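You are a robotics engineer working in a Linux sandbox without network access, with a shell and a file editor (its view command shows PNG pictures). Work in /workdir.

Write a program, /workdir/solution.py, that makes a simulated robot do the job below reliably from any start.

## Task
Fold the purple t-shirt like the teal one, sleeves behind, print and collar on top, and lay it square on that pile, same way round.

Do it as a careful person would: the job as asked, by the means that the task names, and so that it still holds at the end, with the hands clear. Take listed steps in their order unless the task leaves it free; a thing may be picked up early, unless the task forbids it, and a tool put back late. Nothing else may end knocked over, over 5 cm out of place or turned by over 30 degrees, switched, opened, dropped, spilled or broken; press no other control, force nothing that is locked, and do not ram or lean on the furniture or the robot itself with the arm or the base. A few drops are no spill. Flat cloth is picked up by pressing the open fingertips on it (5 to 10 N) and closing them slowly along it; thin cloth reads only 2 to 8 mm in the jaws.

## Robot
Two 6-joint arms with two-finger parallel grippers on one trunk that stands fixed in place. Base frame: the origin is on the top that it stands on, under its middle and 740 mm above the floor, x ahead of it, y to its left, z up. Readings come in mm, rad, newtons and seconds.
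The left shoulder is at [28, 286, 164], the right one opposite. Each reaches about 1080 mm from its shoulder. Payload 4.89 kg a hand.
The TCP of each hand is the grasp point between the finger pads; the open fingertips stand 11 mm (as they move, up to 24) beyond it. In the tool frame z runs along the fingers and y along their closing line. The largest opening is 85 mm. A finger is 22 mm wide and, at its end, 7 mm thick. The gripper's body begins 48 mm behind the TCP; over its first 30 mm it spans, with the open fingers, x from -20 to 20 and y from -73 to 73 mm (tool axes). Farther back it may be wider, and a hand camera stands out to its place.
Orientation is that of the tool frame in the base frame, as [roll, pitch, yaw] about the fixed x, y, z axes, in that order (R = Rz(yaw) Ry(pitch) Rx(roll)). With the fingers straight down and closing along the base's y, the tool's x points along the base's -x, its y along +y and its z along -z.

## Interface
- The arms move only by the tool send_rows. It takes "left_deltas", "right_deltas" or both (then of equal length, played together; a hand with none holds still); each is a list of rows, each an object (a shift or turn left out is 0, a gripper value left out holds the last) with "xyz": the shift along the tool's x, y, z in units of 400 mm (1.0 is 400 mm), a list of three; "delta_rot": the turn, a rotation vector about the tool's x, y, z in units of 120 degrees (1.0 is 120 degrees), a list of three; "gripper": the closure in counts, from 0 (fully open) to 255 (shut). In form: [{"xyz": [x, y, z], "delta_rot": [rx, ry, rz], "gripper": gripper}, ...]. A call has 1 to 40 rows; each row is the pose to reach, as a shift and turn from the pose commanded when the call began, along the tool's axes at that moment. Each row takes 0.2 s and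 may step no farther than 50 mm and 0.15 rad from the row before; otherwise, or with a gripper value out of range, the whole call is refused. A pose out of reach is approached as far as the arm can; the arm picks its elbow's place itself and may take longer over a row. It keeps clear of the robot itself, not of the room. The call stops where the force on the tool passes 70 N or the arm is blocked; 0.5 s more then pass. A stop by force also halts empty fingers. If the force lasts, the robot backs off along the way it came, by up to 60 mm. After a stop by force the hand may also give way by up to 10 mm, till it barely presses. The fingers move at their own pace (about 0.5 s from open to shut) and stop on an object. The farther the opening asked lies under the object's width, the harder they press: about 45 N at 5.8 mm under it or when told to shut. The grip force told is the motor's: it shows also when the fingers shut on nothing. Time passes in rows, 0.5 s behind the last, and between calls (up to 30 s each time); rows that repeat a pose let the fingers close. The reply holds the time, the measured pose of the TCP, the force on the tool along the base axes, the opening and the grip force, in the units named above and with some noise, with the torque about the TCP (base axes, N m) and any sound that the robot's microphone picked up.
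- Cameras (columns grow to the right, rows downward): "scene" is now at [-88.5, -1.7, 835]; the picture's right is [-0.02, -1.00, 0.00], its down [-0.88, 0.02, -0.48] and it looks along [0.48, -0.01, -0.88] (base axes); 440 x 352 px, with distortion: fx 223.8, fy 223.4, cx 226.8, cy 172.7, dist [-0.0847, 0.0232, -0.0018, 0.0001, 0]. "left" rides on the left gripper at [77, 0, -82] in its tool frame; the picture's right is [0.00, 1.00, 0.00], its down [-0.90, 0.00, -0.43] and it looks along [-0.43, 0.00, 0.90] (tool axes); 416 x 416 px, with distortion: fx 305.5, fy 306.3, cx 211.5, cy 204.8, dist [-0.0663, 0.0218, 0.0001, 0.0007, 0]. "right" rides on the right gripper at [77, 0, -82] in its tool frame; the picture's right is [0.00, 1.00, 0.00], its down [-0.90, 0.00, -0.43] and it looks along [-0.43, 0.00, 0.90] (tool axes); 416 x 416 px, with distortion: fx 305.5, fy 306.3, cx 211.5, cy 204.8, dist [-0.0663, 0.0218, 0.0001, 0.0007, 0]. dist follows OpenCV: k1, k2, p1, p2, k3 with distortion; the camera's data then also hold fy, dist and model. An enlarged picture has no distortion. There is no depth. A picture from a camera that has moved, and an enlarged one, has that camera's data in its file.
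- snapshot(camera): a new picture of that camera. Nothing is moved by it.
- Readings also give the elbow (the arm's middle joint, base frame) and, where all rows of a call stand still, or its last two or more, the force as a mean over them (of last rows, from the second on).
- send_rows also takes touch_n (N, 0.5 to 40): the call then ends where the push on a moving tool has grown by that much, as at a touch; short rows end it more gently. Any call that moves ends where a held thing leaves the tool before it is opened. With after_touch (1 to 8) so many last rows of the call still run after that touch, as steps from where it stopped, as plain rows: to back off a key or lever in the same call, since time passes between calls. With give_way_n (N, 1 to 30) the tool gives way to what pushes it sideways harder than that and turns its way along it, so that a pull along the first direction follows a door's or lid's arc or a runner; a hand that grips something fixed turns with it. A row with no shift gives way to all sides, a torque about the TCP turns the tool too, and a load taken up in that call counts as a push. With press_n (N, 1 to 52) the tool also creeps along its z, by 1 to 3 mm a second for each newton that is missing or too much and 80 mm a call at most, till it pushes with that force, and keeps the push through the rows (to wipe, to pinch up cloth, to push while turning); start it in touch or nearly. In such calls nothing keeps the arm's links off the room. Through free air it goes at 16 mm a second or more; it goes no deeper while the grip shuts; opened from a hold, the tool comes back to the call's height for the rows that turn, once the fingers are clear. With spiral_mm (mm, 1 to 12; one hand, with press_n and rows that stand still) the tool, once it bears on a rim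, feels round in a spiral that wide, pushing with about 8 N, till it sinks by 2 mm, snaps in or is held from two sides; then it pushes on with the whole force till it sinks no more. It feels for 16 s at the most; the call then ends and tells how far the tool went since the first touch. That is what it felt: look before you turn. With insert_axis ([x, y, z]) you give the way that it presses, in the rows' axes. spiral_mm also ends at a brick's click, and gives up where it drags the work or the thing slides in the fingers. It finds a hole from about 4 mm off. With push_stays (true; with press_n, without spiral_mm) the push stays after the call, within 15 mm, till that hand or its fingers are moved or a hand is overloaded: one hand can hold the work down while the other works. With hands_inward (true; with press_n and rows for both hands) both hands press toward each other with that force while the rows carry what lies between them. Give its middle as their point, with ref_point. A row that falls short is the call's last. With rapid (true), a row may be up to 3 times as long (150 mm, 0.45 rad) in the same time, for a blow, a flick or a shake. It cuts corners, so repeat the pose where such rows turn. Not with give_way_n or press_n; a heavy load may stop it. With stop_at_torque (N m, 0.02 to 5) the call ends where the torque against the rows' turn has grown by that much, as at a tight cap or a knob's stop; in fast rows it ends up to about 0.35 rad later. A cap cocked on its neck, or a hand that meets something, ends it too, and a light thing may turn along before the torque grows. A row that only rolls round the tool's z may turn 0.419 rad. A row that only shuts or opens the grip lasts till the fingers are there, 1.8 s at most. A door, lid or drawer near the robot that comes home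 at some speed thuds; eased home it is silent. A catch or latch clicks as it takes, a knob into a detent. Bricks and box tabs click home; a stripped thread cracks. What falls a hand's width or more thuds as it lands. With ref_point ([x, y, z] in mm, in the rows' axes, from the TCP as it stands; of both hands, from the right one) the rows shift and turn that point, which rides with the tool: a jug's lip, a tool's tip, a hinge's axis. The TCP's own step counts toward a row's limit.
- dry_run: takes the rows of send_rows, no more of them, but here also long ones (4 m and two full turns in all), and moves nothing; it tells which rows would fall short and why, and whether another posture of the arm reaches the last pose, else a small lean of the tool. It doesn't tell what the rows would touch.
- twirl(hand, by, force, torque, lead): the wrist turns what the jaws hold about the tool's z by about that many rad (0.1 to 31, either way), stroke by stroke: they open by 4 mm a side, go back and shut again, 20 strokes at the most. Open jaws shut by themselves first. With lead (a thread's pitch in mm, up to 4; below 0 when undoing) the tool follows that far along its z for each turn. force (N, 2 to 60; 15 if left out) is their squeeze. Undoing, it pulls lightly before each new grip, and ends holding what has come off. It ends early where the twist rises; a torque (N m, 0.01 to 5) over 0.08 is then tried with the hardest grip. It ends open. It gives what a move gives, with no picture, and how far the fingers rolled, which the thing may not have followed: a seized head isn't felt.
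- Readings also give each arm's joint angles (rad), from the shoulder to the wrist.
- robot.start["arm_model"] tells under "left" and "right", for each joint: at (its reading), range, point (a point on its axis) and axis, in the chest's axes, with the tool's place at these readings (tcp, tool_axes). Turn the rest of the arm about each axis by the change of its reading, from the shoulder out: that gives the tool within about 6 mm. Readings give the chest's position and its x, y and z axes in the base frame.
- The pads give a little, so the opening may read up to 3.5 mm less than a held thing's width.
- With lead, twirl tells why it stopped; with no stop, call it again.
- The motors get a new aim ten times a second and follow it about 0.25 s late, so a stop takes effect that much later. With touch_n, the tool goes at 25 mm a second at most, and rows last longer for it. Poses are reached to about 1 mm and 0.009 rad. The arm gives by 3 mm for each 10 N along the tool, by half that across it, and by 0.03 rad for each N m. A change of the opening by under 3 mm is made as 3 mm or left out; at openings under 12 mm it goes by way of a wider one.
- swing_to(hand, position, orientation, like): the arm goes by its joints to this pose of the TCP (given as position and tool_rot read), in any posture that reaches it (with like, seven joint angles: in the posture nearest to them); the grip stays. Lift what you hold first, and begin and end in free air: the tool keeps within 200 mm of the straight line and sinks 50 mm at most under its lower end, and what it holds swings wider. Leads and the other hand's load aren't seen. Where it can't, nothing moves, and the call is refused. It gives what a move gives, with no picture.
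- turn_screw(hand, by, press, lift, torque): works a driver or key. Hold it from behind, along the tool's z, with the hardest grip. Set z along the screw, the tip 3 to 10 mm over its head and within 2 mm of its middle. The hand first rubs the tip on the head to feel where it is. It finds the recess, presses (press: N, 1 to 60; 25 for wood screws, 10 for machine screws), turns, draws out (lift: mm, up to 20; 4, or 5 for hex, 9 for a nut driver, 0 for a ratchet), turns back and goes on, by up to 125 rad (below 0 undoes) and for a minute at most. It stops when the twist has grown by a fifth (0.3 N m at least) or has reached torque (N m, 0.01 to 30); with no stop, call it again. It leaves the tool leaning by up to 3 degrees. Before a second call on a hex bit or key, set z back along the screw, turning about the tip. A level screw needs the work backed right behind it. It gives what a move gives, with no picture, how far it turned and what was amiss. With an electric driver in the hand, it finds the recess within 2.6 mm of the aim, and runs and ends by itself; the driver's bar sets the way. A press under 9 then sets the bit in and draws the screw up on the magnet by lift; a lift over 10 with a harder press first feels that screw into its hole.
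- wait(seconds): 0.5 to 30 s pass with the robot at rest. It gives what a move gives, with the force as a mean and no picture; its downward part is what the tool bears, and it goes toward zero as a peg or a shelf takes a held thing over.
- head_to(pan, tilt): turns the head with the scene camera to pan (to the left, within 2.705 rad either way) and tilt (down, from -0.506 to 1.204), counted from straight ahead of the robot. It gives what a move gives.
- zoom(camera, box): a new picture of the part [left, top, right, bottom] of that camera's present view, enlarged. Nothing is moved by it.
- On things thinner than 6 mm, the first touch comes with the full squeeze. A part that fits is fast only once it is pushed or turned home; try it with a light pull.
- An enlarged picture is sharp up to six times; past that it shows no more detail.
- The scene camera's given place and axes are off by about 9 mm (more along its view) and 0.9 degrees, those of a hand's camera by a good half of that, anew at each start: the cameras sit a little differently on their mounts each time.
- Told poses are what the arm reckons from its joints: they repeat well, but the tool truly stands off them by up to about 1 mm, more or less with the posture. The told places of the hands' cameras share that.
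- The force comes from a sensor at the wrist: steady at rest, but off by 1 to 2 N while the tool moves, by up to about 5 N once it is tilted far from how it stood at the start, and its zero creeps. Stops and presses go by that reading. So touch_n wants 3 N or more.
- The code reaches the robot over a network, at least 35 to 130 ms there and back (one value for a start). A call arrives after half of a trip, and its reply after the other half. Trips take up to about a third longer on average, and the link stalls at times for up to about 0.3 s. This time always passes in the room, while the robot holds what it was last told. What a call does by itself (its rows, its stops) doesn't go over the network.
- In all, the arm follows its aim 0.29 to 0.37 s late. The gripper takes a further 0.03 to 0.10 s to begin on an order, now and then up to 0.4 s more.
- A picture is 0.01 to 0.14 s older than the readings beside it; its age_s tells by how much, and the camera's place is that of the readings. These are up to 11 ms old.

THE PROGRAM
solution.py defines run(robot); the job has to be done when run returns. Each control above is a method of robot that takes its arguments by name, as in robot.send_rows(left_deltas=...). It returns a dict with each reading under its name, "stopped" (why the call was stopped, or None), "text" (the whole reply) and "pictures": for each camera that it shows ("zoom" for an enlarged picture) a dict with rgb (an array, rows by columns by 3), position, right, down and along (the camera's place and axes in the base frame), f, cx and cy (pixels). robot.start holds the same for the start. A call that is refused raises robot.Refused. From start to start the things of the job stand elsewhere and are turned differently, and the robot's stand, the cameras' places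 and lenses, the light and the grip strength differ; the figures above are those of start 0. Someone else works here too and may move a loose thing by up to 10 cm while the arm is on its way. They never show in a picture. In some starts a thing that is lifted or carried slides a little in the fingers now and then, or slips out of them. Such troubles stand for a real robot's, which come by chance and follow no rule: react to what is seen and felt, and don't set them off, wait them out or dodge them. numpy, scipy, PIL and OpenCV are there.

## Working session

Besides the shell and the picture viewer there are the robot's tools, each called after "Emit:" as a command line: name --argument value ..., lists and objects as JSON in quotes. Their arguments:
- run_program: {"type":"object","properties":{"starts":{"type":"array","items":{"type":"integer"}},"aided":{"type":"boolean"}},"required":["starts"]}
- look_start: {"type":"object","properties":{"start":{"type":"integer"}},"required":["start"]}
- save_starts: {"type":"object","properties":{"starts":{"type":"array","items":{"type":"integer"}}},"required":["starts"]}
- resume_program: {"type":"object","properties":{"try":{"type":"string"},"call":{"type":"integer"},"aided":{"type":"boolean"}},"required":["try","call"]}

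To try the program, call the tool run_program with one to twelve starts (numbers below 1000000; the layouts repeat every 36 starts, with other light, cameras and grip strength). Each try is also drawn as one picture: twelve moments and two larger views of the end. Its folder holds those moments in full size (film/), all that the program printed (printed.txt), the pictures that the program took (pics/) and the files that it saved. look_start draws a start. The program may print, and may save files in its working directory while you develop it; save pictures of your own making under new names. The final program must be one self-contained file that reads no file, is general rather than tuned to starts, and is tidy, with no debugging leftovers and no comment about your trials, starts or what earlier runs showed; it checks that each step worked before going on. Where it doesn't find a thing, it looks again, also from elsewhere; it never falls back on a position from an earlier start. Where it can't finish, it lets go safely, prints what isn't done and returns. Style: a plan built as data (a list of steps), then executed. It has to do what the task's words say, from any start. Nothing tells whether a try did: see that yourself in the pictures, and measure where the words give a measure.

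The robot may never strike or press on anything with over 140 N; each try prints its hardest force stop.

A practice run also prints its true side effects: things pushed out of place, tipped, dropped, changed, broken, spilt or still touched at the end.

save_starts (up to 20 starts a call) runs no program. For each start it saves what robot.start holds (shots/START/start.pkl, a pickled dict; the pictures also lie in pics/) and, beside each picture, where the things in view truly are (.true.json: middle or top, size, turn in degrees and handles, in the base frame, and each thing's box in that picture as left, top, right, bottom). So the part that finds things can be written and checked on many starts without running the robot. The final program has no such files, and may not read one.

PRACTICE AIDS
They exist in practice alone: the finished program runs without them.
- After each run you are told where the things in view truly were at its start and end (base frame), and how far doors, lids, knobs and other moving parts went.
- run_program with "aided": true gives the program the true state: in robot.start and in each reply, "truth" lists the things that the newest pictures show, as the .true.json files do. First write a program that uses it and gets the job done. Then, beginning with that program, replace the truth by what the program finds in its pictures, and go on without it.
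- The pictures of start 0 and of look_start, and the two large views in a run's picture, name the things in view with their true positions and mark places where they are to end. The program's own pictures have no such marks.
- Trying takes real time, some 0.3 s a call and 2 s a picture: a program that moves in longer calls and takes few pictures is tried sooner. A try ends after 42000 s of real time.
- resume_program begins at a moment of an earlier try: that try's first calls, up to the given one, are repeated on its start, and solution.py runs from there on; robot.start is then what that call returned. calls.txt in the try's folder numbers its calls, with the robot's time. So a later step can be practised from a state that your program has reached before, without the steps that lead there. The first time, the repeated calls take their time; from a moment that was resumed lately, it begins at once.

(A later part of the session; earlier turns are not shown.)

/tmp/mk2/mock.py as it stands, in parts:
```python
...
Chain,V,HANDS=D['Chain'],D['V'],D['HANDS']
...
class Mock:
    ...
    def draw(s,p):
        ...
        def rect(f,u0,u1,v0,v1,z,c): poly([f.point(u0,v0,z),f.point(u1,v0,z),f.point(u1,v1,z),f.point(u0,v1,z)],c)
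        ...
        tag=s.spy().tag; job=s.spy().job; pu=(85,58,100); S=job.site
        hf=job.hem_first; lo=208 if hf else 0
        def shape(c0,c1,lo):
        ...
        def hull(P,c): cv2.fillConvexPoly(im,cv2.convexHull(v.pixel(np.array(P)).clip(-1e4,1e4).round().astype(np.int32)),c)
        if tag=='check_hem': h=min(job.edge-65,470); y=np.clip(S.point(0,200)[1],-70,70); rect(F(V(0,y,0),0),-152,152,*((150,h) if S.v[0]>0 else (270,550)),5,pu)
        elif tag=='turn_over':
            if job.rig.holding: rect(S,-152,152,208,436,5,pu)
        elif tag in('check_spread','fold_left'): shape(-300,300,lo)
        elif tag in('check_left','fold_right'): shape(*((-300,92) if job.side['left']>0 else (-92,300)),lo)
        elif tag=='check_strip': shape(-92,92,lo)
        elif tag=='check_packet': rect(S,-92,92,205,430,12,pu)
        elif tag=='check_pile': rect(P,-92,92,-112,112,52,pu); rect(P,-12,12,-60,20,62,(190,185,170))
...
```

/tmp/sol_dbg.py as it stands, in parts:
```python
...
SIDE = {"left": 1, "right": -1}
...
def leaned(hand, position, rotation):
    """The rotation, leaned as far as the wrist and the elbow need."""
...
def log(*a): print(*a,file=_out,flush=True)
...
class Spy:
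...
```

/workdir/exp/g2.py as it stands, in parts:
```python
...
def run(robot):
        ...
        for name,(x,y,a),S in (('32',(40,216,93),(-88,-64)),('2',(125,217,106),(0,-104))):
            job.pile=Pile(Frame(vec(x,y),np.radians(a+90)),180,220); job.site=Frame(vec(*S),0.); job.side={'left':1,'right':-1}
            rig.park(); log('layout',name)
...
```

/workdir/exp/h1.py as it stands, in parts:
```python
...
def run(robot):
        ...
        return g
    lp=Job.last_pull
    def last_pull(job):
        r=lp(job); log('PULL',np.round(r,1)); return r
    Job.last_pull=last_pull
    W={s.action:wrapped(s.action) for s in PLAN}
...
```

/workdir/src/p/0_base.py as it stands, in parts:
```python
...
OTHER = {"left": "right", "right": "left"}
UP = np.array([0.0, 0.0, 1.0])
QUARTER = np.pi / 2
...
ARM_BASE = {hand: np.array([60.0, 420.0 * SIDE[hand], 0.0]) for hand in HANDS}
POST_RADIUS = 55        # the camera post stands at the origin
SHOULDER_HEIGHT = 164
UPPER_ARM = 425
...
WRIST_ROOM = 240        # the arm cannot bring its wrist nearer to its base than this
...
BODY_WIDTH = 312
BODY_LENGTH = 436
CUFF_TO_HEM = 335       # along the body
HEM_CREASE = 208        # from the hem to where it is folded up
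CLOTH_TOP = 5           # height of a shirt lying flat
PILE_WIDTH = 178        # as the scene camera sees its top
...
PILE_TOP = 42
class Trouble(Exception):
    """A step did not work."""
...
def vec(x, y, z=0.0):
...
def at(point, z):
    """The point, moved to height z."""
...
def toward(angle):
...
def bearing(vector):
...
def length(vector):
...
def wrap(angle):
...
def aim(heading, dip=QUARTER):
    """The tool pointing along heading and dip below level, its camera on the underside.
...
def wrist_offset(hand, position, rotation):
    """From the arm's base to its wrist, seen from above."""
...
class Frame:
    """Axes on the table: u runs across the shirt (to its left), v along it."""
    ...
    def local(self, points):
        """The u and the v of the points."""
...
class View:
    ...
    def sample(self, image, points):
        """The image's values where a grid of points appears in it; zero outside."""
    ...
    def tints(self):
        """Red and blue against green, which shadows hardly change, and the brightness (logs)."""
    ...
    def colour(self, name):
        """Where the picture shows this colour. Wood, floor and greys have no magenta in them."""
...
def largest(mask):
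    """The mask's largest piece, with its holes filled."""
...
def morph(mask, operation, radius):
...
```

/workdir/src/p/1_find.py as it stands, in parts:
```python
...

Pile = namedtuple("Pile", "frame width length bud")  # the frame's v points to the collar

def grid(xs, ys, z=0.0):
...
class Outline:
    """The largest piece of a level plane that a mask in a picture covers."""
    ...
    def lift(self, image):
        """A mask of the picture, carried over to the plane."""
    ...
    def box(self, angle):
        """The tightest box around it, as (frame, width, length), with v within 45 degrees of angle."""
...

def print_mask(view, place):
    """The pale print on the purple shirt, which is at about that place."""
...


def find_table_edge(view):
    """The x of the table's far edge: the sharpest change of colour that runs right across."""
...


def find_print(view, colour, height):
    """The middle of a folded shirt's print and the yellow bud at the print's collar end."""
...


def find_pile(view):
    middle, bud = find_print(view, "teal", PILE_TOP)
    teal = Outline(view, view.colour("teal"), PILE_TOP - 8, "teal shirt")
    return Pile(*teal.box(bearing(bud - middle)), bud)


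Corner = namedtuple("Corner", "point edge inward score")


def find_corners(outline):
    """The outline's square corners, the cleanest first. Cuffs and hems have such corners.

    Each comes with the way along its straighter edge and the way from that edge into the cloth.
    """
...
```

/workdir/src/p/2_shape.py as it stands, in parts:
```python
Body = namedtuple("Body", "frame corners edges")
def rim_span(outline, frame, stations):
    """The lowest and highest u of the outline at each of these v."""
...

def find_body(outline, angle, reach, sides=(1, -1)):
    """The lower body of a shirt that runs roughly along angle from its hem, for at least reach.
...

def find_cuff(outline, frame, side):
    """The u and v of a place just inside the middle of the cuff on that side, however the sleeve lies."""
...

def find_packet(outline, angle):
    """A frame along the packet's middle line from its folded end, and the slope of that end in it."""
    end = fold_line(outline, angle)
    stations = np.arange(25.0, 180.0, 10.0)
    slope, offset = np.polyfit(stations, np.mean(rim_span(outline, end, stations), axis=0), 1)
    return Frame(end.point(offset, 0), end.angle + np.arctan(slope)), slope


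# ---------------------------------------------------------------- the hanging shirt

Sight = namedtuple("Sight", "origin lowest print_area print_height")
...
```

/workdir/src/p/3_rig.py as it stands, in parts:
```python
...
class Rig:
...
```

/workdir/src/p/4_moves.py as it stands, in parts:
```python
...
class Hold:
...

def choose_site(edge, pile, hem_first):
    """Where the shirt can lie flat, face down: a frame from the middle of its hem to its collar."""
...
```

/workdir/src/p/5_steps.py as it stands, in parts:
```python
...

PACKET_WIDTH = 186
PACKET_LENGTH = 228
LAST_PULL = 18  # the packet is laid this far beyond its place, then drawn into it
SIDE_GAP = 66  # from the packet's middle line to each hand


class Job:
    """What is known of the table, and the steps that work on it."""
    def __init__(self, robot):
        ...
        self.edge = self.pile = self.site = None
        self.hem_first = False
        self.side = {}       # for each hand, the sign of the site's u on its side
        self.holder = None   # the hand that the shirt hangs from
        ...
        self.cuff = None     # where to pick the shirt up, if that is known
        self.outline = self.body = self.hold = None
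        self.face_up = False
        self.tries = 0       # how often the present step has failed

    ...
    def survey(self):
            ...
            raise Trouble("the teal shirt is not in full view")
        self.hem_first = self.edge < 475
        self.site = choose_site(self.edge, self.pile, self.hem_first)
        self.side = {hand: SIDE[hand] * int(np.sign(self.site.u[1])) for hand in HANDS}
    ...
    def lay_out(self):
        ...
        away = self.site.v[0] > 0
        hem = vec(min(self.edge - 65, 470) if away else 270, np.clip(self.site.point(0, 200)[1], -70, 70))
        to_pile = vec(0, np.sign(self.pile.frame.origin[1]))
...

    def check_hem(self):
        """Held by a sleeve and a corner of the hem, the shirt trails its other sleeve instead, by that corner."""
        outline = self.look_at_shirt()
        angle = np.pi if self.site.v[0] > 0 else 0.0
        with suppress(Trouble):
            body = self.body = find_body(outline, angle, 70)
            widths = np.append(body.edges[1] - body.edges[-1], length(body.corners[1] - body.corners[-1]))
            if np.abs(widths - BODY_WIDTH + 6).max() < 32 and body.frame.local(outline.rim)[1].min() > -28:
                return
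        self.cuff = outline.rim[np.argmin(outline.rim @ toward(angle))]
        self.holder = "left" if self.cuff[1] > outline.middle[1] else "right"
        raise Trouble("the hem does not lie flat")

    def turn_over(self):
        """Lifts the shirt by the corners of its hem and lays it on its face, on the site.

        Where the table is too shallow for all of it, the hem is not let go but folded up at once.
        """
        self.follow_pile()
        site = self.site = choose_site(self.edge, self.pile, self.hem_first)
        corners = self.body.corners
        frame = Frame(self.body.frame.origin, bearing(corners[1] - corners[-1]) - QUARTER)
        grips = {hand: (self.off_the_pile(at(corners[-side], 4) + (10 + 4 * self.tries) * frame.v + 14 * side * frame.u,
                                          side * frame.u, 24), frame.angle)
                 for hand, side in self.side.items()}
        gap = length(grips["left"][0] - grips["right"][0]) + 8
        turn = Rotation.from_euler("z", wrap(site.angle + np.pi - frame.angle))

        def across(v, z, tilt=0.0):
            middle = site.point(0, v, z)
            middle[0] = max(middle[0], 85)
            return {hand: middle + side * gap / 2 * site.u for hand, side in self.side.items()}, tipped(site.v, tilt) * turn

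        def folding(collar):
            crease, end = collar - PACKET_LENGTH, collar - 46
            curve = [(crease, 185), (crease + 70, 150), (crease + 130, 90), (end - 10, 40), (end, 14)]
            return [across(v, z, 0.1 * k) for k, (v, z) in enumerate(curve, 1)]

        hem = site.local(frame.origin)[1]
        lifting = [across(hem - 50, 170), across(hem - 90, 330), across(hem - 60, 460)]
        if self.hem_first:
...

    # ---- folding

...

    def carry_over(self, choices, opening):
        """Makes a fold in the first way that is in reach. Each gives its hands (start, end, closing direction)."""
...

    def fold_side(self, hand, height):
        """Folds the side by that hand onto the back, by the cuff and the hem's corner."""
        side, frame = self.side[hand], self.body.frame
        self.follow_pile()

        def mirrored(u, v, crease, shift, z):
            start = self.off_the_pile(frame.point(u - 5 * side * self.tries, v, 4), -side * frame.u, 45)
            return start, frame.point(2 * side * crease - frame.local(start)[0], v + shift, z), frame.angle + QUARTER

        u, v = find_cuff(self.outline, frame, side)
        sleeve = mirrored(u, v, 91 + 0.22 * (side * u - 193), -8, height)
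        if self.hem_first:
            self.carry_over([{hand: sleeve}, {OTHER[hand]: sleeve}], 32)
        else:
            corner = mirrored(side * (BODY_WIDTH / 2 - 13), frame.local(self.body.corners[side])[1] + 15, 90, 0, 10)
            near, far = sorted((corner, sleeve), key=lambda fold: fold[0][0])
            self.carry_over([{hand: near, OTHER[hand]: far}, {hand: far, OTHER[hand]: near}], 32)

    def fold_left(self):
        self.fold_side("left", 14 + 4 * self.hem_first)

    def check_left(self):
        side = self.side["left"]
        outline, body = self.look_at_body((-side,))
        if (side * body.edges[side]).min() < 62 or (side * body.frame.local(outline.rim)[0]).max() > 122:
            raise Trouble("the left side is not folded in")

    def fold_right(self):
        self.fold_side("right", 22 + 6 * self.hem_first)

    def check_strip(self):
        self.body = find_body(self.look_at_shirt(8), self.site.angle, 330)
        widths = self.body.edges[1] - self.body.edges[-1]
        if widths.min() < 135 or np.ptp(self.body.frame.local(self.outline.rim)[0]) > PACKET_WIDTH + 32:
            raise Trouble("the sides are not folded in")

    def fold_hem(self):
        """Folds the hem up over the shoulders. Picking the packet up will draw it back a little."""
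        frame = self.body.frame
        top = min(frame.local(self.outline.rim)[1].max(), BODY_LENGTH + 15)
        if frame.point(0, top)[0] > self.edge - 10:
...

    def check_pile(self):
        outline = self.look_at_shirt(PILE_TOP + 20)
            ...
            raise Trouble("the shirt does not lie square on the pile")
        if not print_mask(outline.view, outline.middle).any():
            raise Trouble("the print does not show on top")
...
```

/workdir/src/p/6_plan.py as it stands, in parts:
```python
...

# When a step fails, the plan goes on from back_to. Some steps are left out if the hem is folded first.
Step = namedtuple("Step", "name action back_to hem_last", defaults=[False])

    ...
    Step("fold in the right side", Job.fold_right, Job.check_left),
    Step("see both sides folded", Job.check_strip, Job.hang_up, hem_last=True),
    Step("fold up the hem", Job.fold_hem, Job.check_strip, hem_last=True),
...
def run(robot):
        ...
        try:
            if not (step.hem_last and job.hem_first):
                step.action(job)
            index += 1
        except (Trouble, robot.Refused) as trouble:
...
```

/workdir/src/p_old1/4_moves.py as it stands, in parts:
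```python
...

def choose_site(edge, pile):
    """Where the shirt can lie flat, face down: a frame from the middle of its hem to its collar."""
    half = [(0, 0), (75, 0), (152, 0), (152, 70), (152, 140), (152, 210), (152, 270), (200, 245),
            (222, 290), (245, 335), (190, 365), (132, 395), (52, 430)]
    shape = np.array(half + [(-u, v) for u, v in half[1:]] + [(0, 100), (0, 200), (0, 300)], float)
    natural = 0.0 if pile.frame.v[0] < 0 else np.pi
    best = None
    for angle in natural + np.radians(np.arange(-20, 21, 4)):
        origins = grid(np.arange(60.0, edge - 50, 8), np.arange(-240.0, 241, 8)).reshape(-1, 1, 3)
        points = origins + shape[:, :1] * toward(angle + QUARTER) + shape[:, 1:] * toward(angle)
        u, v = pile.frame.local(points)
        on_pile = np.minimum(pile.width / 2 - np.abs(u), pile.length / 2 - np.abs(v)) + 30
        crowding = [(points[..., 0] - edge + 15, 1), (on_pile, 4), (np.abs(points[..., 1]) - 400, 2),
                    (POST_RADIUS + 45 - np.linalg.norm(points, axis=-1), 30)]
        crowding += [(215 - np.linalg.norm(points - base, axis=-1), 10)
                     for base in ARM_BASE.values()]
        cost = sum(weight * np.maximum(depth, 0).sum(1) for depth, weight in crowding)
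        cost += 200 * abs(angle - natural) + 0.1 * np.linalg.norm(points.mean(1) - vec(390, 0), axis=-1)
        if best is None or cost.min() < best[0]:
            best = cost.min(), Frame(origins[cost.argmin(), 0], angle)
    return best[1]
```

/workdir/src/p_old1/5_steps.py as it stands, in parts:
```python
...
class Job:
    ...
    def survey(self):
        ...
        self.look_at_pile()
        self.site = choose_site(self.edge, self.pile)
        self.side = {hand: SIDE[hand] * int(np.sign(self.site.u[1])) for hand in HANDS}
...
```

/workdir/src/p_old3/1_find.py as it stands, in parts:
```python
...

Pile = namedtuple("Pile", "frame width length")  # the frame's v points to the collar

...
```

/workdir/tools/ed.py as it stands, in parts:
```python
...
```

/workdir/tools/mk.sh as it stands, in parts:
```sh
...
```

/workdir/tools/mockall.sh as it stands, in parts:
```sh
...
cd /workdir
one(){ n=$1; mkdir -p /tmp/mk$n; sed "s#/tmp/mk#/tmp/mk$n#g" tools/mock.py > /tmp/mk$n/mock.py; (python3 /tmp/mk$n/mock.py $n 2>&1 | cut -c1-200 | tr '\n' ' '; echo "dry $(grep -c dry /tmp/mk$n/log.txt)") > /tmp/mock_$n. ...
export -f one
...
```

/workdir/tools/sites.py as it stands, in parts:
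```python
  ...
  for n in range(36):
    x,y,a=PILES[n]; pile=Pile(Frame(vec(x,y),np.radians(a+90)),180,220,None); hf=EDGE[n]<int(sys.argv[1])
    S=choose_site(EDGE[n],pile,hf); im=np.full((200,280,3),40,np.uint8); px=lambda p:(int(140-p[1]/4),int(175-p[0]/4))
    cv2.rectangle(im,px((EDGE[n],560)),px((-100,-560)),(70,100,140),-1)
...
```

View /workdir/view/b.png

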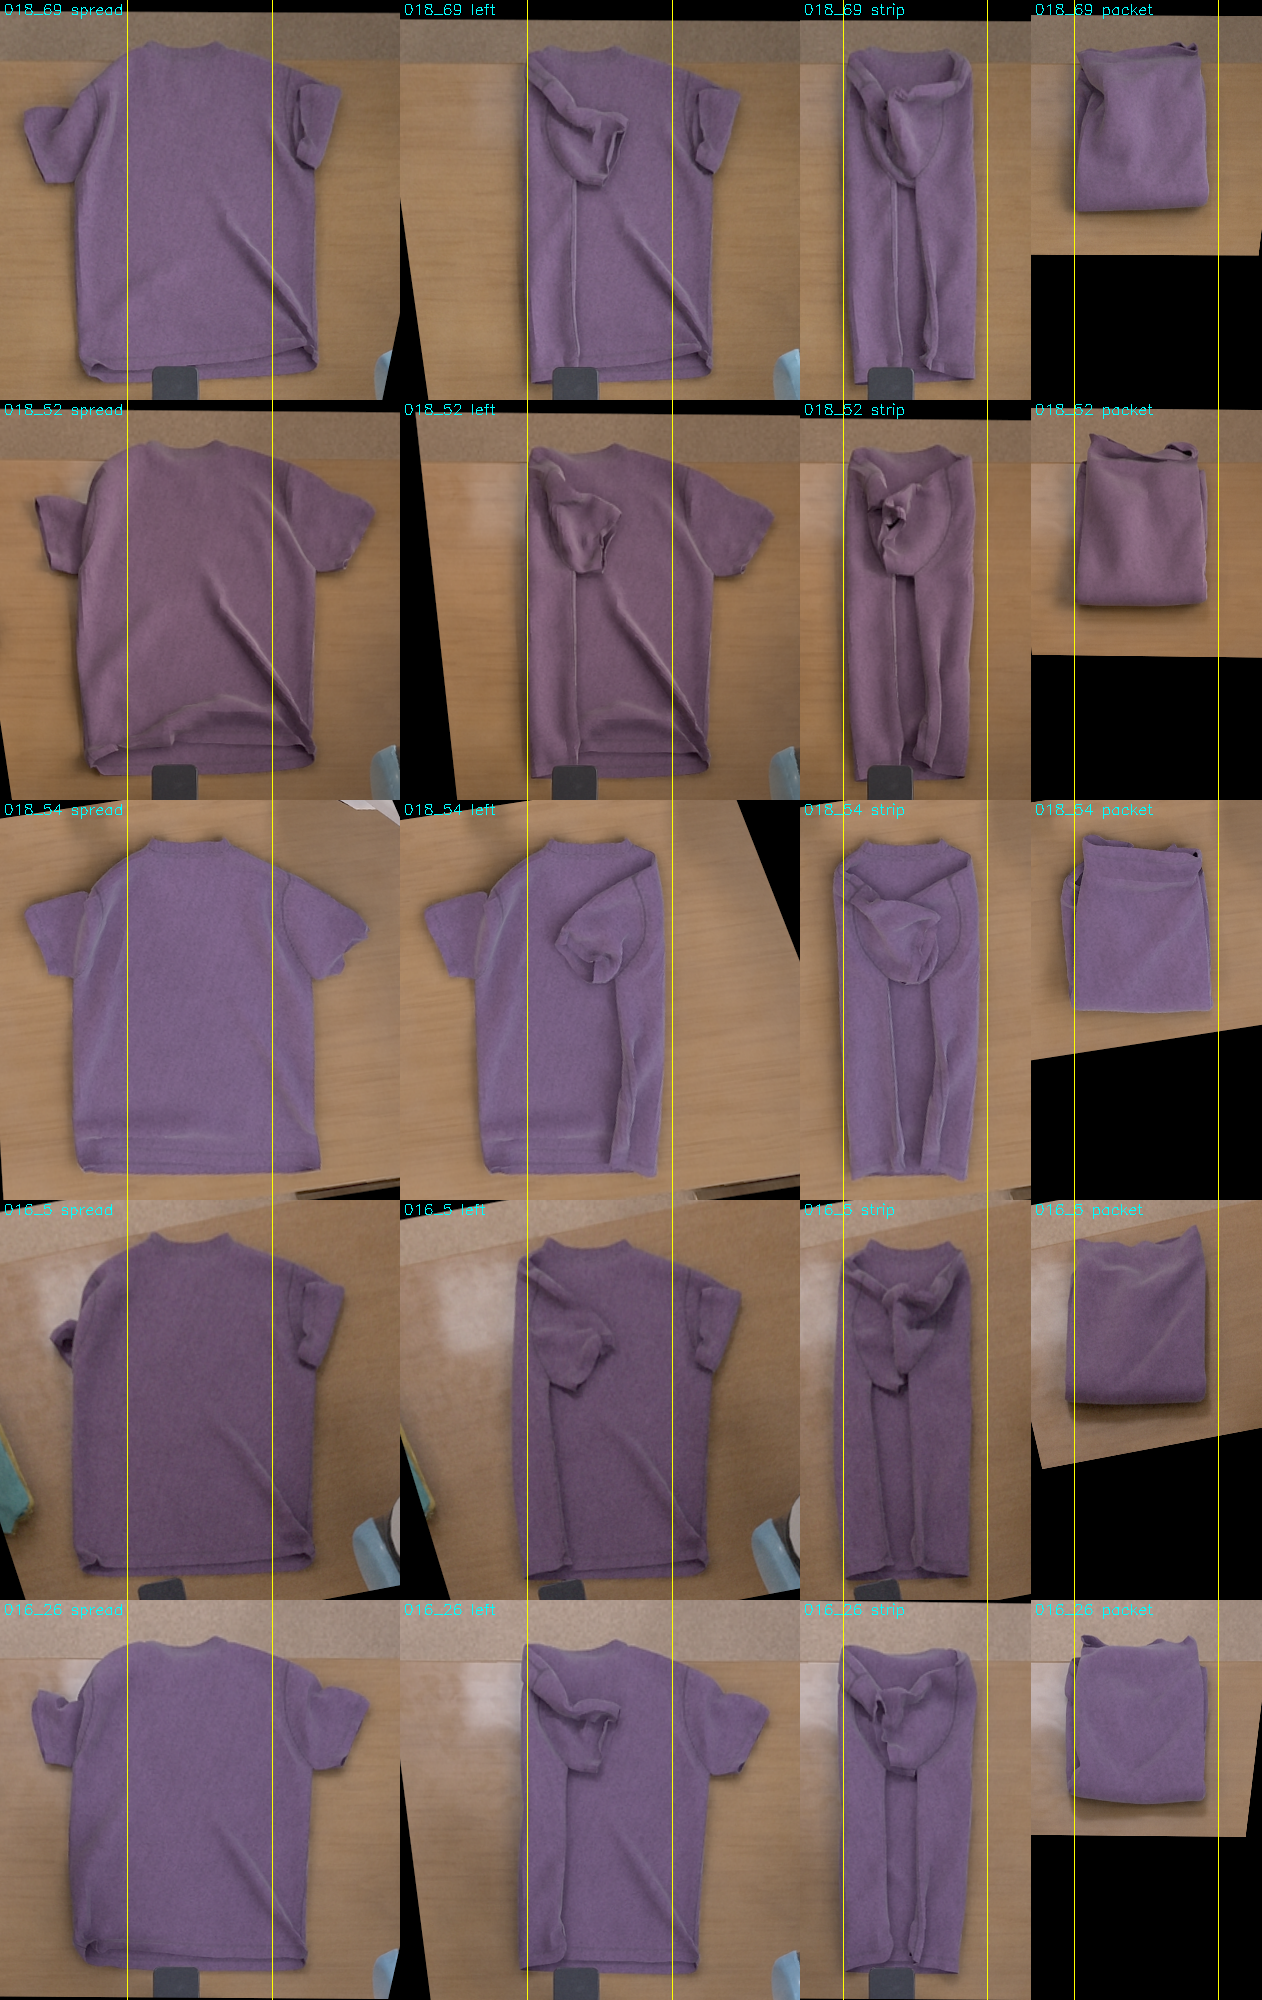

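```bash
cd /workdir && rm -rf src/p_old3 && cp -r src/p src/p_old3 && python3 - <<'E'
import sys; sys.path.insert(0,'tools')
from ed import *
# ---- constants
sub('0_base.py','HEM_CREASE = 208        # from the hem to where it is folded up\n','PACKET_WIDTH = 188      # the folded shirt\nPACKET_LENGTH = 230\n')
# ---- print
cut('1_find.py','def print_mask(view, place):','def find_table_edge(','''def pale_mask(view, place):
    """Pale patches amid the purple shirt, which is at about that place."""
    scale = view.scale(place)
    cloth = largest(morph(view.colour("purple"), cv2.MORPH_OPEN, 1)) & view.colour("purple")
    red, _, brightness = view.tints()
    weight = cv2.GaussianBlur(cloth.astype(np.float32), (0, 0), 15 * scale)
    around = cv2.GaussianBlur(cloth * brightness, (0, 0), 15 * scale) / np.maximum(weight, 1e-3)
    return morph(cloth, cv2.MORPH_CLOSE, 20 * scale) & ~cloth & (brightness > around + 0.5) & (red < 0.3)


def print_mask(view, place):
    """The print on the purple shirt: the largest cluster of pale patches."""
    pale, scale = pale_mask(view, place), view.scale(place)
    design = pale & largest(morph(pale, cv2.MORPH_DILATE, 5 * scale))
    return design & (design.sum() > 250 * scale ** 2)


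def shows_print(outline):
    inside = outline.lift(pale_mask(outline.view, outline.middle)) & morph(outline.mask, cv2.MORPH_ERODE, 8)
    return inside.sum() * outline.CELL ** 2 > 600


''')
cut('1_find.py','def find_print(view, colour, height):','Corner = ','''def find_pile(view):
    """The teal shirt. The yellow bud of its print points to the collar."""
    teal = Outline(view, view.colour("teal"), PILE_TOP - 8, "teal shirt")
    design = morph(teal.mask, cv2.MORPH_ERODE, 10) & ~teal.lift(view.colour("teal"))
    if design.sum() < 300:
        raise Trouble("the teal shirt's print is not in sight")
    points = teal.GRID[design]
    blue = view.sample(view.tints()[1], teal.GRID + teal.height * UP)[design]
    bud = points[blue <= np.percentile(blue, 5)]
    return Pile(*teal.box(bearing(np.median(bud, axis=0) - points.mean(0))))


''')
sub('1_find.py','"frame width length bud"','"frame width length"')
# ---- shapes
cut('2_shape.py','def find_body(','def find_cuff(','''def hem_corners(outline, angle):
    """A frame from the middle of the outline's rear end, and that end's corners at +u and at -u."""
    frame = Frame(outline.middle, angle)
    for _ in range(2):
        u, v = frame.local(outline.rim)
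        corners = {side: outline.rim[np.argmax(side * u - 1.5 * v)] for side in (1, -1)}
        if length(corners[1] - corners[-1]) < PACKET_WIDTH / 2:
            raise Trouble("the shirt has no straight end")
        frame = Frame((corners[1] + corners[-1]) / 2, bearing(corners[1] - corners[-1]) - QUARTER)
    return frame, corners


def find_hem(outline, angle):
    """As hem_corners, for an end that is as long and as straight as the hem."""
    frame, corners = hem_corners(outline, angle)
    across = Frame(frame.origin, frame.angle - QUARTER)
    bulge, _ = rim_span(outline, across, np.arange(-120.0, 121.0, 20.0))
    if abs(length(corners[1] - corners[-1]) - BODY_WIDTH + 10) > 36 or np.abs(bulge).max() > 28:
        raise Trouble("the hem does not lie flat")
    return frame, corners


def find_body(outline, angle, reach, folded=()):
    """The lower body of a shirt that runs roughly along angle from its hem, for at least reach.

    The frame starts at the hem, on the middle line. The sides in folded are folded in.
    """
    frame, corners = hem_corners(outline, angle)
    stations = np.arange(40.0, reach, 10.0)
    edges = dict(zip((-1, 1), rim_span(outline, frame, stations)))
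    middles = np.mean([edges[side] - side * (PACKET_WIDTH if side in folded else BODY_WIDTH) / 2
                       for side in edges], axis=0)
    slope, offset = np.polyfit(stations, middles, 1)
    frame = Frame(frame.point(offset, 0), frame.angle + np.arctan(slope))
    return Body(frame, corners, dict(zip((-1, 1), rim_span(outline, frame, stations))))


''')
cut('2_shape.py','def find_cuff(','def find_packet(','''def find_cuff(outline, frame, side, table_edge):
    """The u and v of a place on the table just inside the cuff on that side, however the sleeve lies."""
    u, v = frame.local(outline.cells)
    on_table = outline.cells[:, 0] < table_edge
    out = np.where((v > 225) & (v < 390) & on_table, side * u, 0)
    sleeve = out > max(BODY_WIDTH / 2 + 4, out.max() - 45)
    if sleeve.sum() < 60:
        raise Trouble("a sleeve is hidden under the shirt")
    middle = min(v[sleeve].mean() - 5, v[sleeve].max() - 14)
    return side * (out[np.abs(v - middle) < 8].max() - 12), middle


''')
cut('2_shape.py','def find_packet(','    stations = np.arange(25.0','''def find_packet(outline, angle):
    """A frame along the packet's middle line from its folded end, and the slope of that end in it."""
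    frame = Frame(outline.middle, angle)
    u, v = frame.local(outline.rim)
    fold = (np.abs(u) < 65) & (v < 0)
    if fold.sum() < 20:
        raise Trouble("the shirt has no folded end")
    slope, offset = np.polyfit(u[fold], v[fold], 1)
    end = Frame(frame.point(0, offset), angle - np.arctan(slope))
''')
# ---- site
cut('4_moves.py','def choose_site(',None,'''def choose_site(edge, pile):
    """Where the shirt can lie flat, face down: a frame from the middle of its hem to its collar.

    On a shallow table the collar end hangs over the far edge.
    """
    half = [(0, 0), (75, 0), (152, 0), (152, 70), (152, 140), (152, 210), (152, 270), (190, 240),
            (215, 280), (232, 305), (190, 365), (132, 395), (52, 430)]
    shape = np.array(half + [(-u, v) for u, v in half[1:]] + [(0, 100), (0, 200), (0, 300)], float)
    natural = 0.0 if pile.frame.v[0] < 0 else np.pi
    origins = grid(np.arange(NEAREST, edge - 50, 8), np.arange(-240.0, 241, 8)).reshape(-1, 1, 3)
    best = None
    for angle in natural + np.radians(np.arange(-24, 25, 4)):
        points = origins + shape[:, :1] * toward(angle + QUARTER) + shape[:, 1:] * toward(angle)
        crowding = [(points[..., 0] - edge + 15, 1), (55 - off_pile(pile, points), 3),
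                    (np.abs(points[..., 1]) - 400, 2), (NEAREST - 45 - points[..., 0], 10),
                    (POST_RADIUS + 45 - np.linalg.norm(points, axis=-1), 30)]
        crowding += [(215 - np.linalg.norm(points - base, axis=-1), 10) for base in ARM_BASE.values()]
        cost = sum(weight * np.maximum(depth, 0).sum(1) for depth, weight in crowding)
        cost += 200 * abs(angle - natural) + 0.1 * np.linalg.norm(points.mean(1) - vec(390, 0), axis=-1)
        if best is None or cost.min() < best[0]:
            best = cost.min(), Frame(origins[cost.argmin(), 0], angle)
    return best[1]
''')
sub('0_base.py','SHOULDER_HEIGHT = 164','NEAREST = 80.0          # the least x at which the hands work in front of it\nSHOULDER_HEIGHT = 164')
# ---- steps
sub('5_steps.py','PACKET_WIDTH = 186\nPACKET_LENGTH = 228\nLAST_PULL = 18  # the packet is laid this far beyond its place, then drawn into it\n','')
sub('5_steps.py','        self.hem_first = False\n','')
sub('5_steps.py','        self.outline = self.body = self.hold = None\n        self.face_up = False\n','        self.outline = self.hem = self.body = None\n')
sub('5_steps.py','        self.hem_first = self.edge < 475\n        self.site = choose_site(self.edge, self.pile, self.hem_first)','        self.site = choose_site(self.edge, self.pile)')
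sub('5_steps.py','min(self.edge - 65, 470)','min(self.edge - 42, 470)')
cut('5_steps.py','    def check_hem(self):','    # ---- folding','''    def check_hem(self):
        """If a hand held a corner of the hem, the sleeve that it should have held trails instead."""
        outline = self.look_at_shirt()
        angle = np.pi if self.site.v[0] > 0 else 0.0
        try:
            self.hem = find_hem(outline, angle)
        except Trouble:
            self.cuff = outline.rim[np.argmin(outline.rim @ toward(angle))]
            self.holder = OTHER[self.holder]
            raise

    def turn_over(self):
        """Lifts the shirt by the corners of its hem and lays it on its face, on the site."""
        self.follow_pile()
        site = self.site = choose_site(self.edge, self.pile)
        frame, corners = self.hem
        grips = {}
        for hand, side in self.side.items():
            point = at(corners[-side], 4) + (10 + 4 * self.tries) * frame.v + 14 * side * frame.u
            grips[hand] = self.off_the_pile(point, side * frame.u, 24), frame.angle
        gap = length(grips["left"][0] - grips["right"][0]) + 8
        turn = Rotation.from_euler("z", wrap(site.angle + np.pi - frame.angle))

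        def across(v, z):
            return {hand: site.point(side * gap / 2, v, z) for hand, side in self.side.items()}, turn

        hem = site.local(frame.origin)[1]
        lifting = [across(hem - 50, 170), across(hem - 90, 330), across(hem - 60, 460)]
        laying = [across(22 + ahead, 8 + height) for ahead, height in trailing_curve(BODY_LENGTH - 26, 60)]
        hold, _ = pick_up(self.rig, grips, 36, [lifting + laying])
        hold.follow(lifting + laying[:1], rest=3)
        hold.follow(laying[1:], step=40)
        self.rig.release(HANDS, 32)

    def check_spread(self):
        self.cuff = self.site.point(205 * self.side[self.holder], 285)
        outline = self.look_at_shirt()
        if shows_print(outline):
            self.holder = OTHER[self.holder]
            raise Trouble("the shirt lies face up, so the hands have to swap sleeves")
        body = self.body = find_body(outline, self.site.angle, 200)
        if np.abs(body.edges[1] - body.edges[-1] - BODY_WIDTH).max() > 36:
            raise Trouble("the shirt does not lie spread out")
        for hand, side in self.side.items():
            self.holder, self.cuff = OTHER[hand], body.frame.point(-205 * side, 285)
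            find_cuff(outline, body.frame, side, self.edge)
        self.cuff = None

''')
cut('5_steps.py','    def carry_over(self, choices, opening):','    def check_pile(','''    def fold_side(self, hand, height):
        """Folds the side by that hand onto the back, by the cuff and the hem's corner."""
        side, frame = self.side[hand], self.body.frame
        self.follow_pile()

        def mirrored(u, v, crease, shift, z):
            start = self.off_the_pile(frame.point(u - 5 * side * self.tries, v, 4), -side * frame.u, 45)
            return start, frame.point(2 * side * crease - frame.local(start)[0], v + shift, z)

        u, v = find_cuff(self.outline, frame, side, self.edge)
        sleeve = mirrored(u, v, 94 + 0.22 * (side * u - 193), -8, height)
        hem = frame.local(self.body.corners[side])[1]
        corner = mirrored(side * (BODY_WIDTH / 2 - 13), hem + 15, 93, 0, 10)
        near, far = sorted((corner, sleeve), key=lambda fold: fold[0][0])
        for folds in ({hand: near, OTHER[hand]: far}, {hand: far, OTHER[hand]: near}):
            starts, ends = ({hand: fold[k] for hand, fold in folds.items()} for k in (0, 1))
            grips = {hand: (start, frame.angle + QUARTER) for hand, start in starts.items()}
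            paths = [fold_path(starts, ends, tilt) for tilt in TILTS]
            with suppress(OutOfReach):
                hold, index = pick_up(self.rig, grips, 32, paths)
                break
        else:
            raise Trouble("the hands cannot get at the cloth")
        hold.follow(paths[index])
        hold.slip_off(paths[index], 24)

    def fold_left(self):
        self.fold_side("left", 14)

    def check_left(self):
        side, outline = self.side["left"], self.look_at_shirt()
        body = self.body = find_body(outline, self.site.angle, 200, folded=[side])
        widths = body.edges[1] - body.edges[-1]
        if widths.min() < 210 or (side * body.frame.local(outline.rim)[0]).max() > 125:
            raise Trouble("the left side is not folded in")

    def fold_right(self):
        self.fold_side("right", 22)

    def check_strip(self):
        outline = self.look_at_shirt(8)
        body = self.body = find_body(outline, self.site.angle, 250, folded=[1, -1])
        widths = body.edges[1] - body.edges[-1]
        if widths.min() < 135 or np.ptp(body.frame.local(outline.rim)[0]) > PACKET_WIDTH + 35:
            raise Trouble("the sides are not folded in")

    def fold_hem(self):
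        """Folds the hem up over the shoulders, first drawing them onto the table if they overhang."""
        rig, frame = self.rig, self.body.frame
        inside = 10 + 4 * self.tries
        starts = {hand: frame.point(side * SIDE_GAP, frame.local(self.body.corners[side])[1] + inside, 7)
                  for hand, side in self.side.items()}
        drag = max(frame.point(0, BODY_LENGTH)[0] - self.edge + 20, 0)
        drag *= drag > 15
        collar = BODY_LENGTH - drag if drag else min(frame.local(self.outline.rim)[1].max(), BODY_LENGTH + 15)

        def across(v, z, tilt):
            return ({hand: frame.point(side * SIDE_GAP, v, z) for hand, side in self.side.items()},
                    tipped(frame.v, tilt))

        def path(collar, tilt):
            end = collar - 42 + inside
            if not drag:
                return fold_path(starts, across(end, 20, 0)[0], tilt)
            top = 80 + 1.15 * drag
            return [across(25, top / 2, 0), across(15, top, 0), across(end - 230, max(0.85 * top, 150), 0),
                    across(end - 130, 140, 0), across(end - 60, 85, 0), across(end - 20, 45, 0.6 * tilt),
                    across(end, 20, tilt)]

        grips = {hand: (start, frame.angle) for hand, start in starts.items()}
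        hold, index = pick_up(rig, grips, 40, [path(collar, tilt) for tilt in TILTS])
        rest = path(collar, TILTS[index])
        if drag:
            hold.follow(rest[:-2], step=36, rest=1)
            rest = path(self.sight_collar(frame, collar), TILTS[index])[-2:]
        hold.follow(rest)
        hold.slip_off(rest, 24)

    def sight_collar(self, frame, expected):
        """The v at which the hands' cameras see the shirt end."""
        ends = []
        for hand in HANDS:
            with suppress(Trouble):
                view = self.rig.hand_view(hand)
                u, v = frame.local(Outline(view, view.colour("purple"), CLOTH_TOP, "purple shirt").rim)
                ends.append(v[np.abs(u) < 75].max(initial=0))
        return np.clip(max(ends, default=expected), expected - 40, expected + 60)

    def check_packet(self):
        outline = self.look_at_shirt(12)
        _, width, depth = outline.box(self.site.angle)
        if abs(width - PACKET_WIDTH - 3) > 32 or abs(depth - PACKET_LENGTH) > 40 or shows_print(outline):
            raise Trouble("the shirt is not folded to the size of the pile")

    def stack(self):
        """Lifts the packet by its fold and lays it on the pile, which turns the print up."""
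        frame, slope = find_packet(self.outline, self.site.angle)
        hanging = PACKET_LENGTH - 25
        spots = {hand: side * SIDE_GAP for hand, side in self.side.items()}

        def path(first_tilt, last_tilt):
            """Where the fold is askew, the hands keep the packet's middle line straight."""
            pile = self.pile.frame
            steps = [({hand: frame.point(u, v, z - slope * u) for hand, u in spots.items()}, LEVEL)
                     for v, z in ((50, 130), (110, hanging + 115))]
            for ahead, height in [(hanging + 30, hanging + 50)] + trailing_curve(hanging, 25)[1:]:
                share = min(height / hanging, 1)
                tilt = last_tilt + share * (first_tilt - last_tilt)
                middle = pile.point(0, 25 - PACKET_LENGTH / 2 + ahead - 20 * (tilt - last_tilt),
                                    PILE_TOP + 12 + height)
                along = slope * (pile.v - share * (pile.v + UP)) - pile.u
                steps.append(({hand: middle + u * along for hand, u in spots.items()},
                              tipped(-pile.v, tilt, wrap(pile.angle + np.pi - frame.angle))))
            return steps

        def cramped(tilts):
            """How much too near the wrists would come to the arms' bases."""
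            return max(WRIST_ROOM + 25 - length(wrist_offset(hand, place, change * aim(0)))
                       for places, change in path(*tilts)[2:] for hand, place in places.items())

        tilts = sorted(STACKING_TILTS, key=lambda tilts: max(cramped(tilts), 0))
        grips = {hand: (frame.point(u, 11 + slope * u, 12), frame.angle) for hand, u in spots.items()}
        hold, index = pick_up(self.rig, grips, 46, [path(*pair) for pair in tilts])
        hold.follow(path(*tilts[index])[:2], rest=1)
        self.follow_pile()
        laying = path(*tilts[index])[2:]
        hold.follow(laying[:1], step=40, rest=3)
        hold.follow(laying[1:], step=30)
        hold.slip_off(laying, 28)

''')
sub('5_steps.py','if not print_mask(outline.view, outline.middle).any():','if not shows_print(outline):')
sub('5_steps.py',"SIDE_GAP = 66  # from the packet's middle line to each hand\n","SIDE_GAP = 66  # from the packet's middle line to each hand\nTILTS = 0.5, 0.25, 0.0  # of the hands at the end of a fold, the best first\nSTACKING_TILTS = (0.6, 0.6), (0.9, 0.6), (0.3, 0.3), (1.2, 0.6), (0.0, 0.0), (1.45, 0.7)\n")
sub('6_plan.py','# When a step fails, the plan goes on from back_to. Some steps are left out if the hem is folded first.\nStep = namedtuple("Step", "name action back_to hem_last", defaults=[False])','Step = namedtuple("Step", "name action back_to")  # when a step fails, the plan goes on from back_to')
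sub('6_plan.py',', hem_last=True','',0)
sub('6_plan.py','            if not (step.hem_last and job.hem_first):\n                step.action(job)\n','            step.action(job)\n')
s=open('exp/h1.py').read()
s=s.replace("lp=Job.last_pull\n    def last_pull(job):\n        r=lp(job); log('PULL',np.round(r,1)); return r\n    Job.last_pull=last_pull","lp=Job.sight_collar\n    def sight_collar(job,frame,expected):\n        r=lp(job,frame,expected); log('COLLAR',round(expected),round(r),'x',frame.point(0,r)[0].round(),'edge',job.edge); return r\n    Job.sight_collar=sight_collar")
open('exp/h1.py','w').write(s)
s=open('tools/mock.py').read()
s=s.replace("hf=job.hem_first; lo=208 if hf else 0","lo=0; dr=max(S.point(0,436)[0]-job.edge+20,0) if S else 0").replace("h=min(job.edge-65,470)","h=min(job.edge-42,470)")
s=s.replace("        elif tag=='turn_over':\n            if job.rig.holding: rect(S,-152,152,208,436,5,pu)\n","        elif tag=='fold_hem': rect(S,-92,92,200-dr,436-dr,5,pu)\n").replace("rect(S,-92,92,205,430,12,pu)","rect(S,-92,92,205-dr,430-dr,12,pu)")
open('tools/mock.py','w').write(s)
s=open('tools/sites.py').read()
s=s.replace(",180,220,None)",",180,220)").replace("hf=EDGE[n]<int(sys.argv[1])","hf=False").replace("choose_site(EDGE[n],pile,hf)","choose_site(EDGE[n],pile)")
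open('tools/sites.py','w').write(s)
E
python3 tools/sites.py; tools/mk.sh h1
```

```text
1337 solution.py
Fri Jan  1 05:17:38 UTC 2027
```

View /workdir/view/a.png

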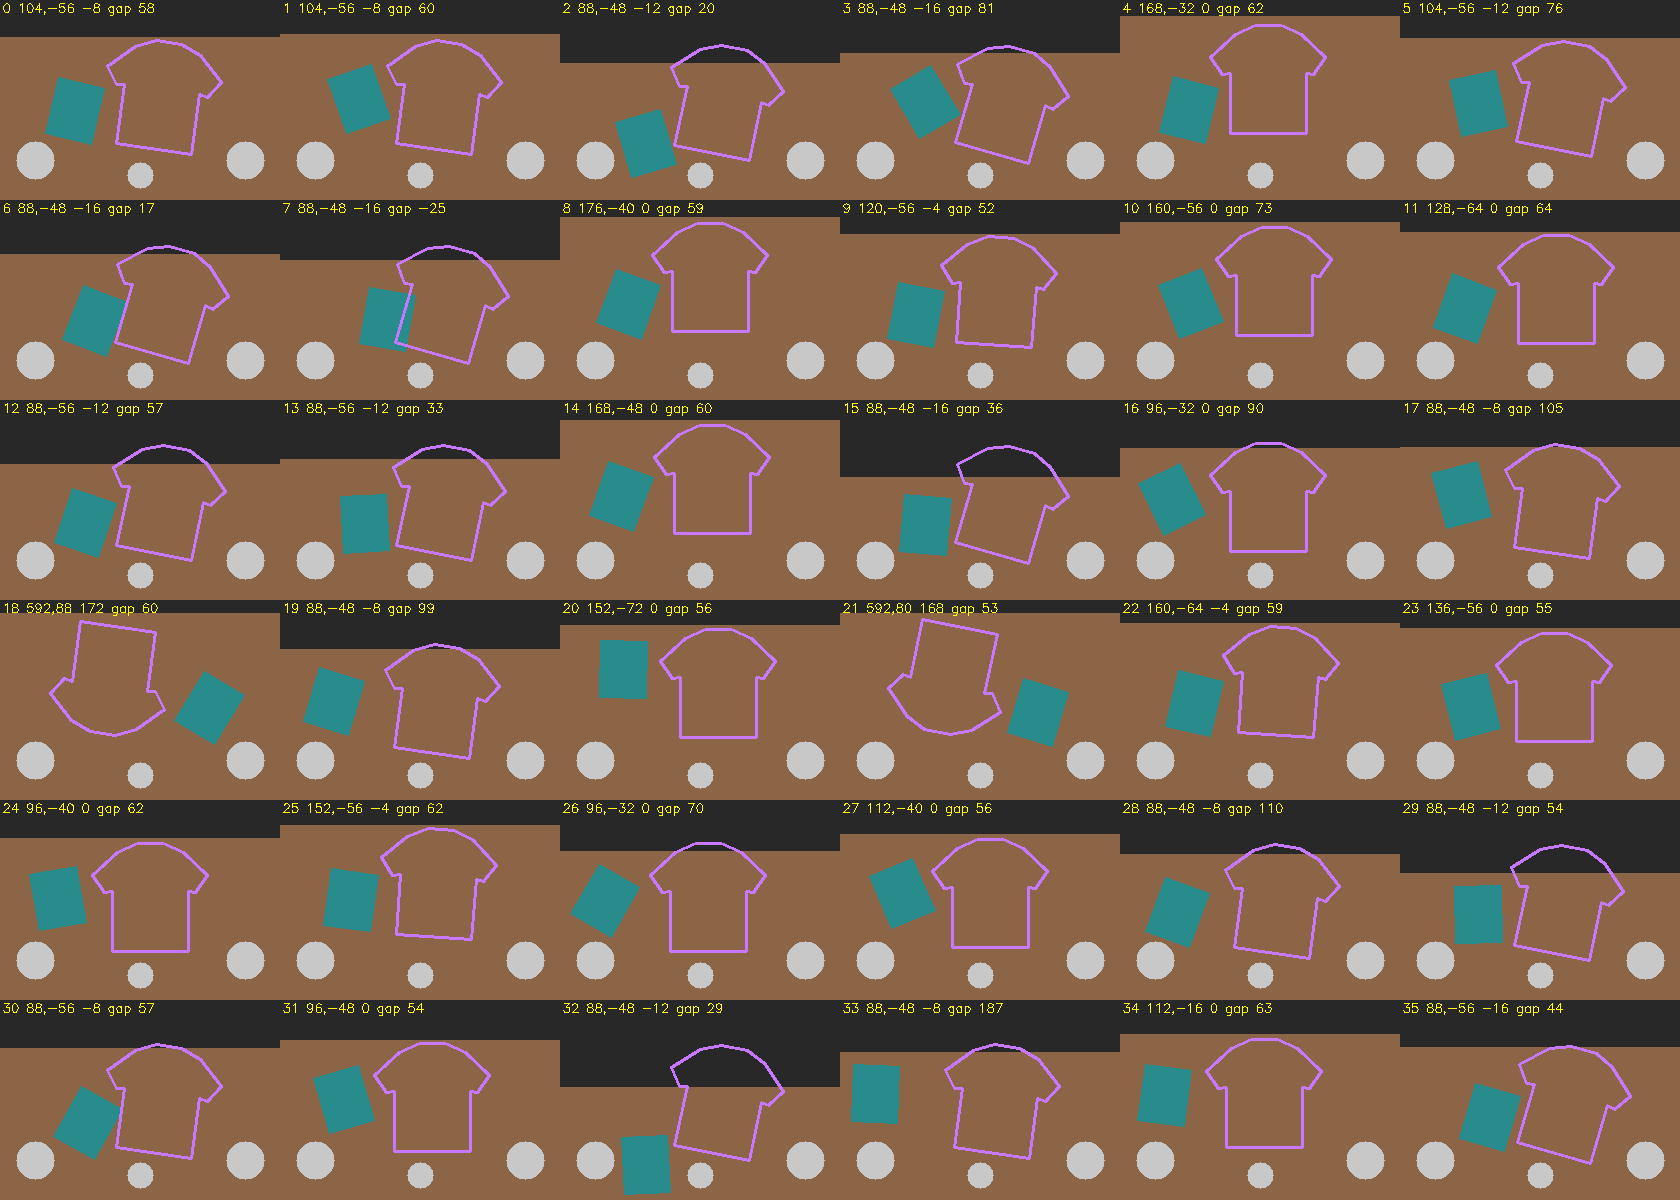

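```bash
cd /workdir && python3 - <<'E'
import sys; sys.path.insert(0,'tools')
from ed import *
sub('4_moves.py','''    natural = 0.0 if''','''    cuffs = np.abs(shape[:, 0]) == 215
    natural = 0.0 if''')
sub('4_moves.py','''        crowding = [(points[..., 0] - edge + 15, 1), (55 - off_pile(pile, points), 3),
                    (np.abs''','''        crowding = [(points[..., 0] - edge + 15, 1), (points[:, cuffs, 0] - edge + 50, 15),
                    (55 - off_pile(pile, points), 3), (15 - off_pile(pile, points), 10),
                    (np.abs''')
E
cat > exp/g3.py <<'E'

MOCK=False
PILES={0:(256,260,77),1:(305,244,109),2:(125,217,106),3:(292,219,121),4:(259,283,76),5:(287,246,102),6:(216,180,69),7:(222,130,80),8:(283,285,70),9:(240,256,79),10:(286,277,112),11:(265,300,70),12:(207,218,71),13:(197,220,97),14:(314,315,70),15:(200,218,85),16:(303,352,116),17:(319,313,105),18:(269,-278,-121),19:(294,344,73),20:(421,305,89),21:(250,-232,-107),22:(285,262,77),23:(273,276,104),24:(307,328,100),25:(299,276,82),26:(297,379,60),27:(326,311,113),28:(250,330,70),29:(241,245,91),30:(208,208,61),31:(302,304,106),32:(40,216,93),33:(324,418,88),34:(318,381,82),35:(230,201,74)}
EDGE=[550,562,448,486,634,546,484,460,630,564,610,570,444,462,620,390,508,512,648,504,600,646,605,586,546,600,494,564,484,405,505,540,350,490,564,510]
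WHICH=[2,7,12,13,15,29,32,6,30,35,3,28,26,33,16,9,11,21,18,0]
class Found(Exception): pass
def run(robot):
    global CAP; CAP=1e9
    spy=Spy(robot); job=Job(spy); spy.job=job; rig=job.rig; G=globals()
    rig.park(); job.follow_pile=lambda:None
    real=G['pick_up']; st={}
    def pick(rig,grips,opening,paths):
        st['paths']=paths; return real(rig,grips,opening,paths)
    G['pick_up']=pick
    rr=rig.reaches
    def reaches(*w):
        st['n']+=1; st['w']=w
        if st['n']>60: raise Found('gave up')
        return rr(*w)
    rig.reaches=reaches
    def stop(s,path,**k):
        w=st['w']; lean=max((leaned(h,p,r)*r.inv()).magnitude() for q in w for h,(p,r) in q.items())
        tl=[round(float(np.arccos(-q['left'][1].apply(UP)[2])),2) for q in (w[2],w[5],w[-2])]
        raise Found(f"try {st['n']} cams "+' '.join(h[0]+str(np.round(r.apply([1,0,0]),1)[:2])+str(np.round(r.apply(UP),1)[:2]) for h,r in s.rotations.items())+f" at l{w[2]['left'][0].round()[:2]} tilts {tl} lean {lean:.2f}")
    Hold.follow=stop
    for n in WHICH:
        x,y,a=PILES[n]; job.edge=EDGE[n]; job.pile=Pile(Frame(vec(x,y),np.radians(a+90)),180,220)
        S=job.site=choose_site(job.edge,job.pile); job.side={h:SIDE[h]*int(np.sign(S.u[1])) for h in HANDS}
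        away=S.v[0]>0; dr=max(S.point(0,436)[0]-job.edge+20,0)
        H=Frame(vec(min(job.edge-42,470) if away else 290,np.clip(S.point(0,200)[1],-70,70)),np.pi if away else 0.)
        job.hem=H,{s:H.point(152*s,0) for s in (1,-1)}
        class O: rim=np.array([S.point(0,436)])
        job.outline=O
        G['find_cuff']=lambda o,f,s,e:(s*200,min(305,(job.edge-16-S.point(200*s,0)[0])/S.v[0]) if away else 305)
        G['find_packet']=lambda o,a:(Frame(S.point(0,206-dr),S.angle),0.)
        log('== layout',n,S.origin[:2],round(S.angle,2))
        for name in ('turn_over','fold_left','fold_right','fold_hem','stack'):
            w=90 if name=='fold_hem' else 152
            job.body=Body(S,{s:S.point(w*s,0) for s in (1,-1)},None); st['n']=0
            try: getattr(job,name)()
            except (Found,Trouble) as e: log('RESULT',name,e)
E
tools/mk.sh g3; python3 tools/sites.py
```

```text
1345 solution.py
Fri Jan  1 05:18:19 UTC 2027
```

Emit:
run_program --starts '[0]' --aided true

```text
start 0: the program ran to its end; ended at 183 s after 610 calls; force stops 0; side effects: none; picture: runs/019_start0/film.png
truly, at the start (base frame, mm): purple t-shirt middle [348.0, -59.0, 24.0], its own corners (two of the hem, then the upper outer ends) [[372.0, -40.0, 1.0], [347.0, -38.0, 1.0], [313.0, -101.0, 1.0], [328.0, 21.0, 7.0]], the middle of its top edge [373.0, -114.0, 10.0], 23% lying open; folded teal t-shirt middle [256.0, 260.0, 31.0], turned 77.0 degrees; folded yellow t-shirt middle [257.0, 259.0, 10.0], turned 75.0 degrees
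truly, at the end (base frame, mm): purple t-shirt middle [348.0, -59.0, 24.0], its own corners (two of the hem, then the upper outer ends) [[372.0, -40.0, 1.0], [347.0, -38.0, 1.0], [313.0, -101.0, 1.0], [328.0, 21.0, 7.0]], the middle of its top edge [373.0, -114.0, 10.0], 23% lying open
solution.py:1327: RuntimeWarning: invalid value encountered in arccos
  tl=[round(float(np.arccos(-q['left'][1].apply(UP)[2])),2) for q in (w[2],w[5],w[-2])]
```

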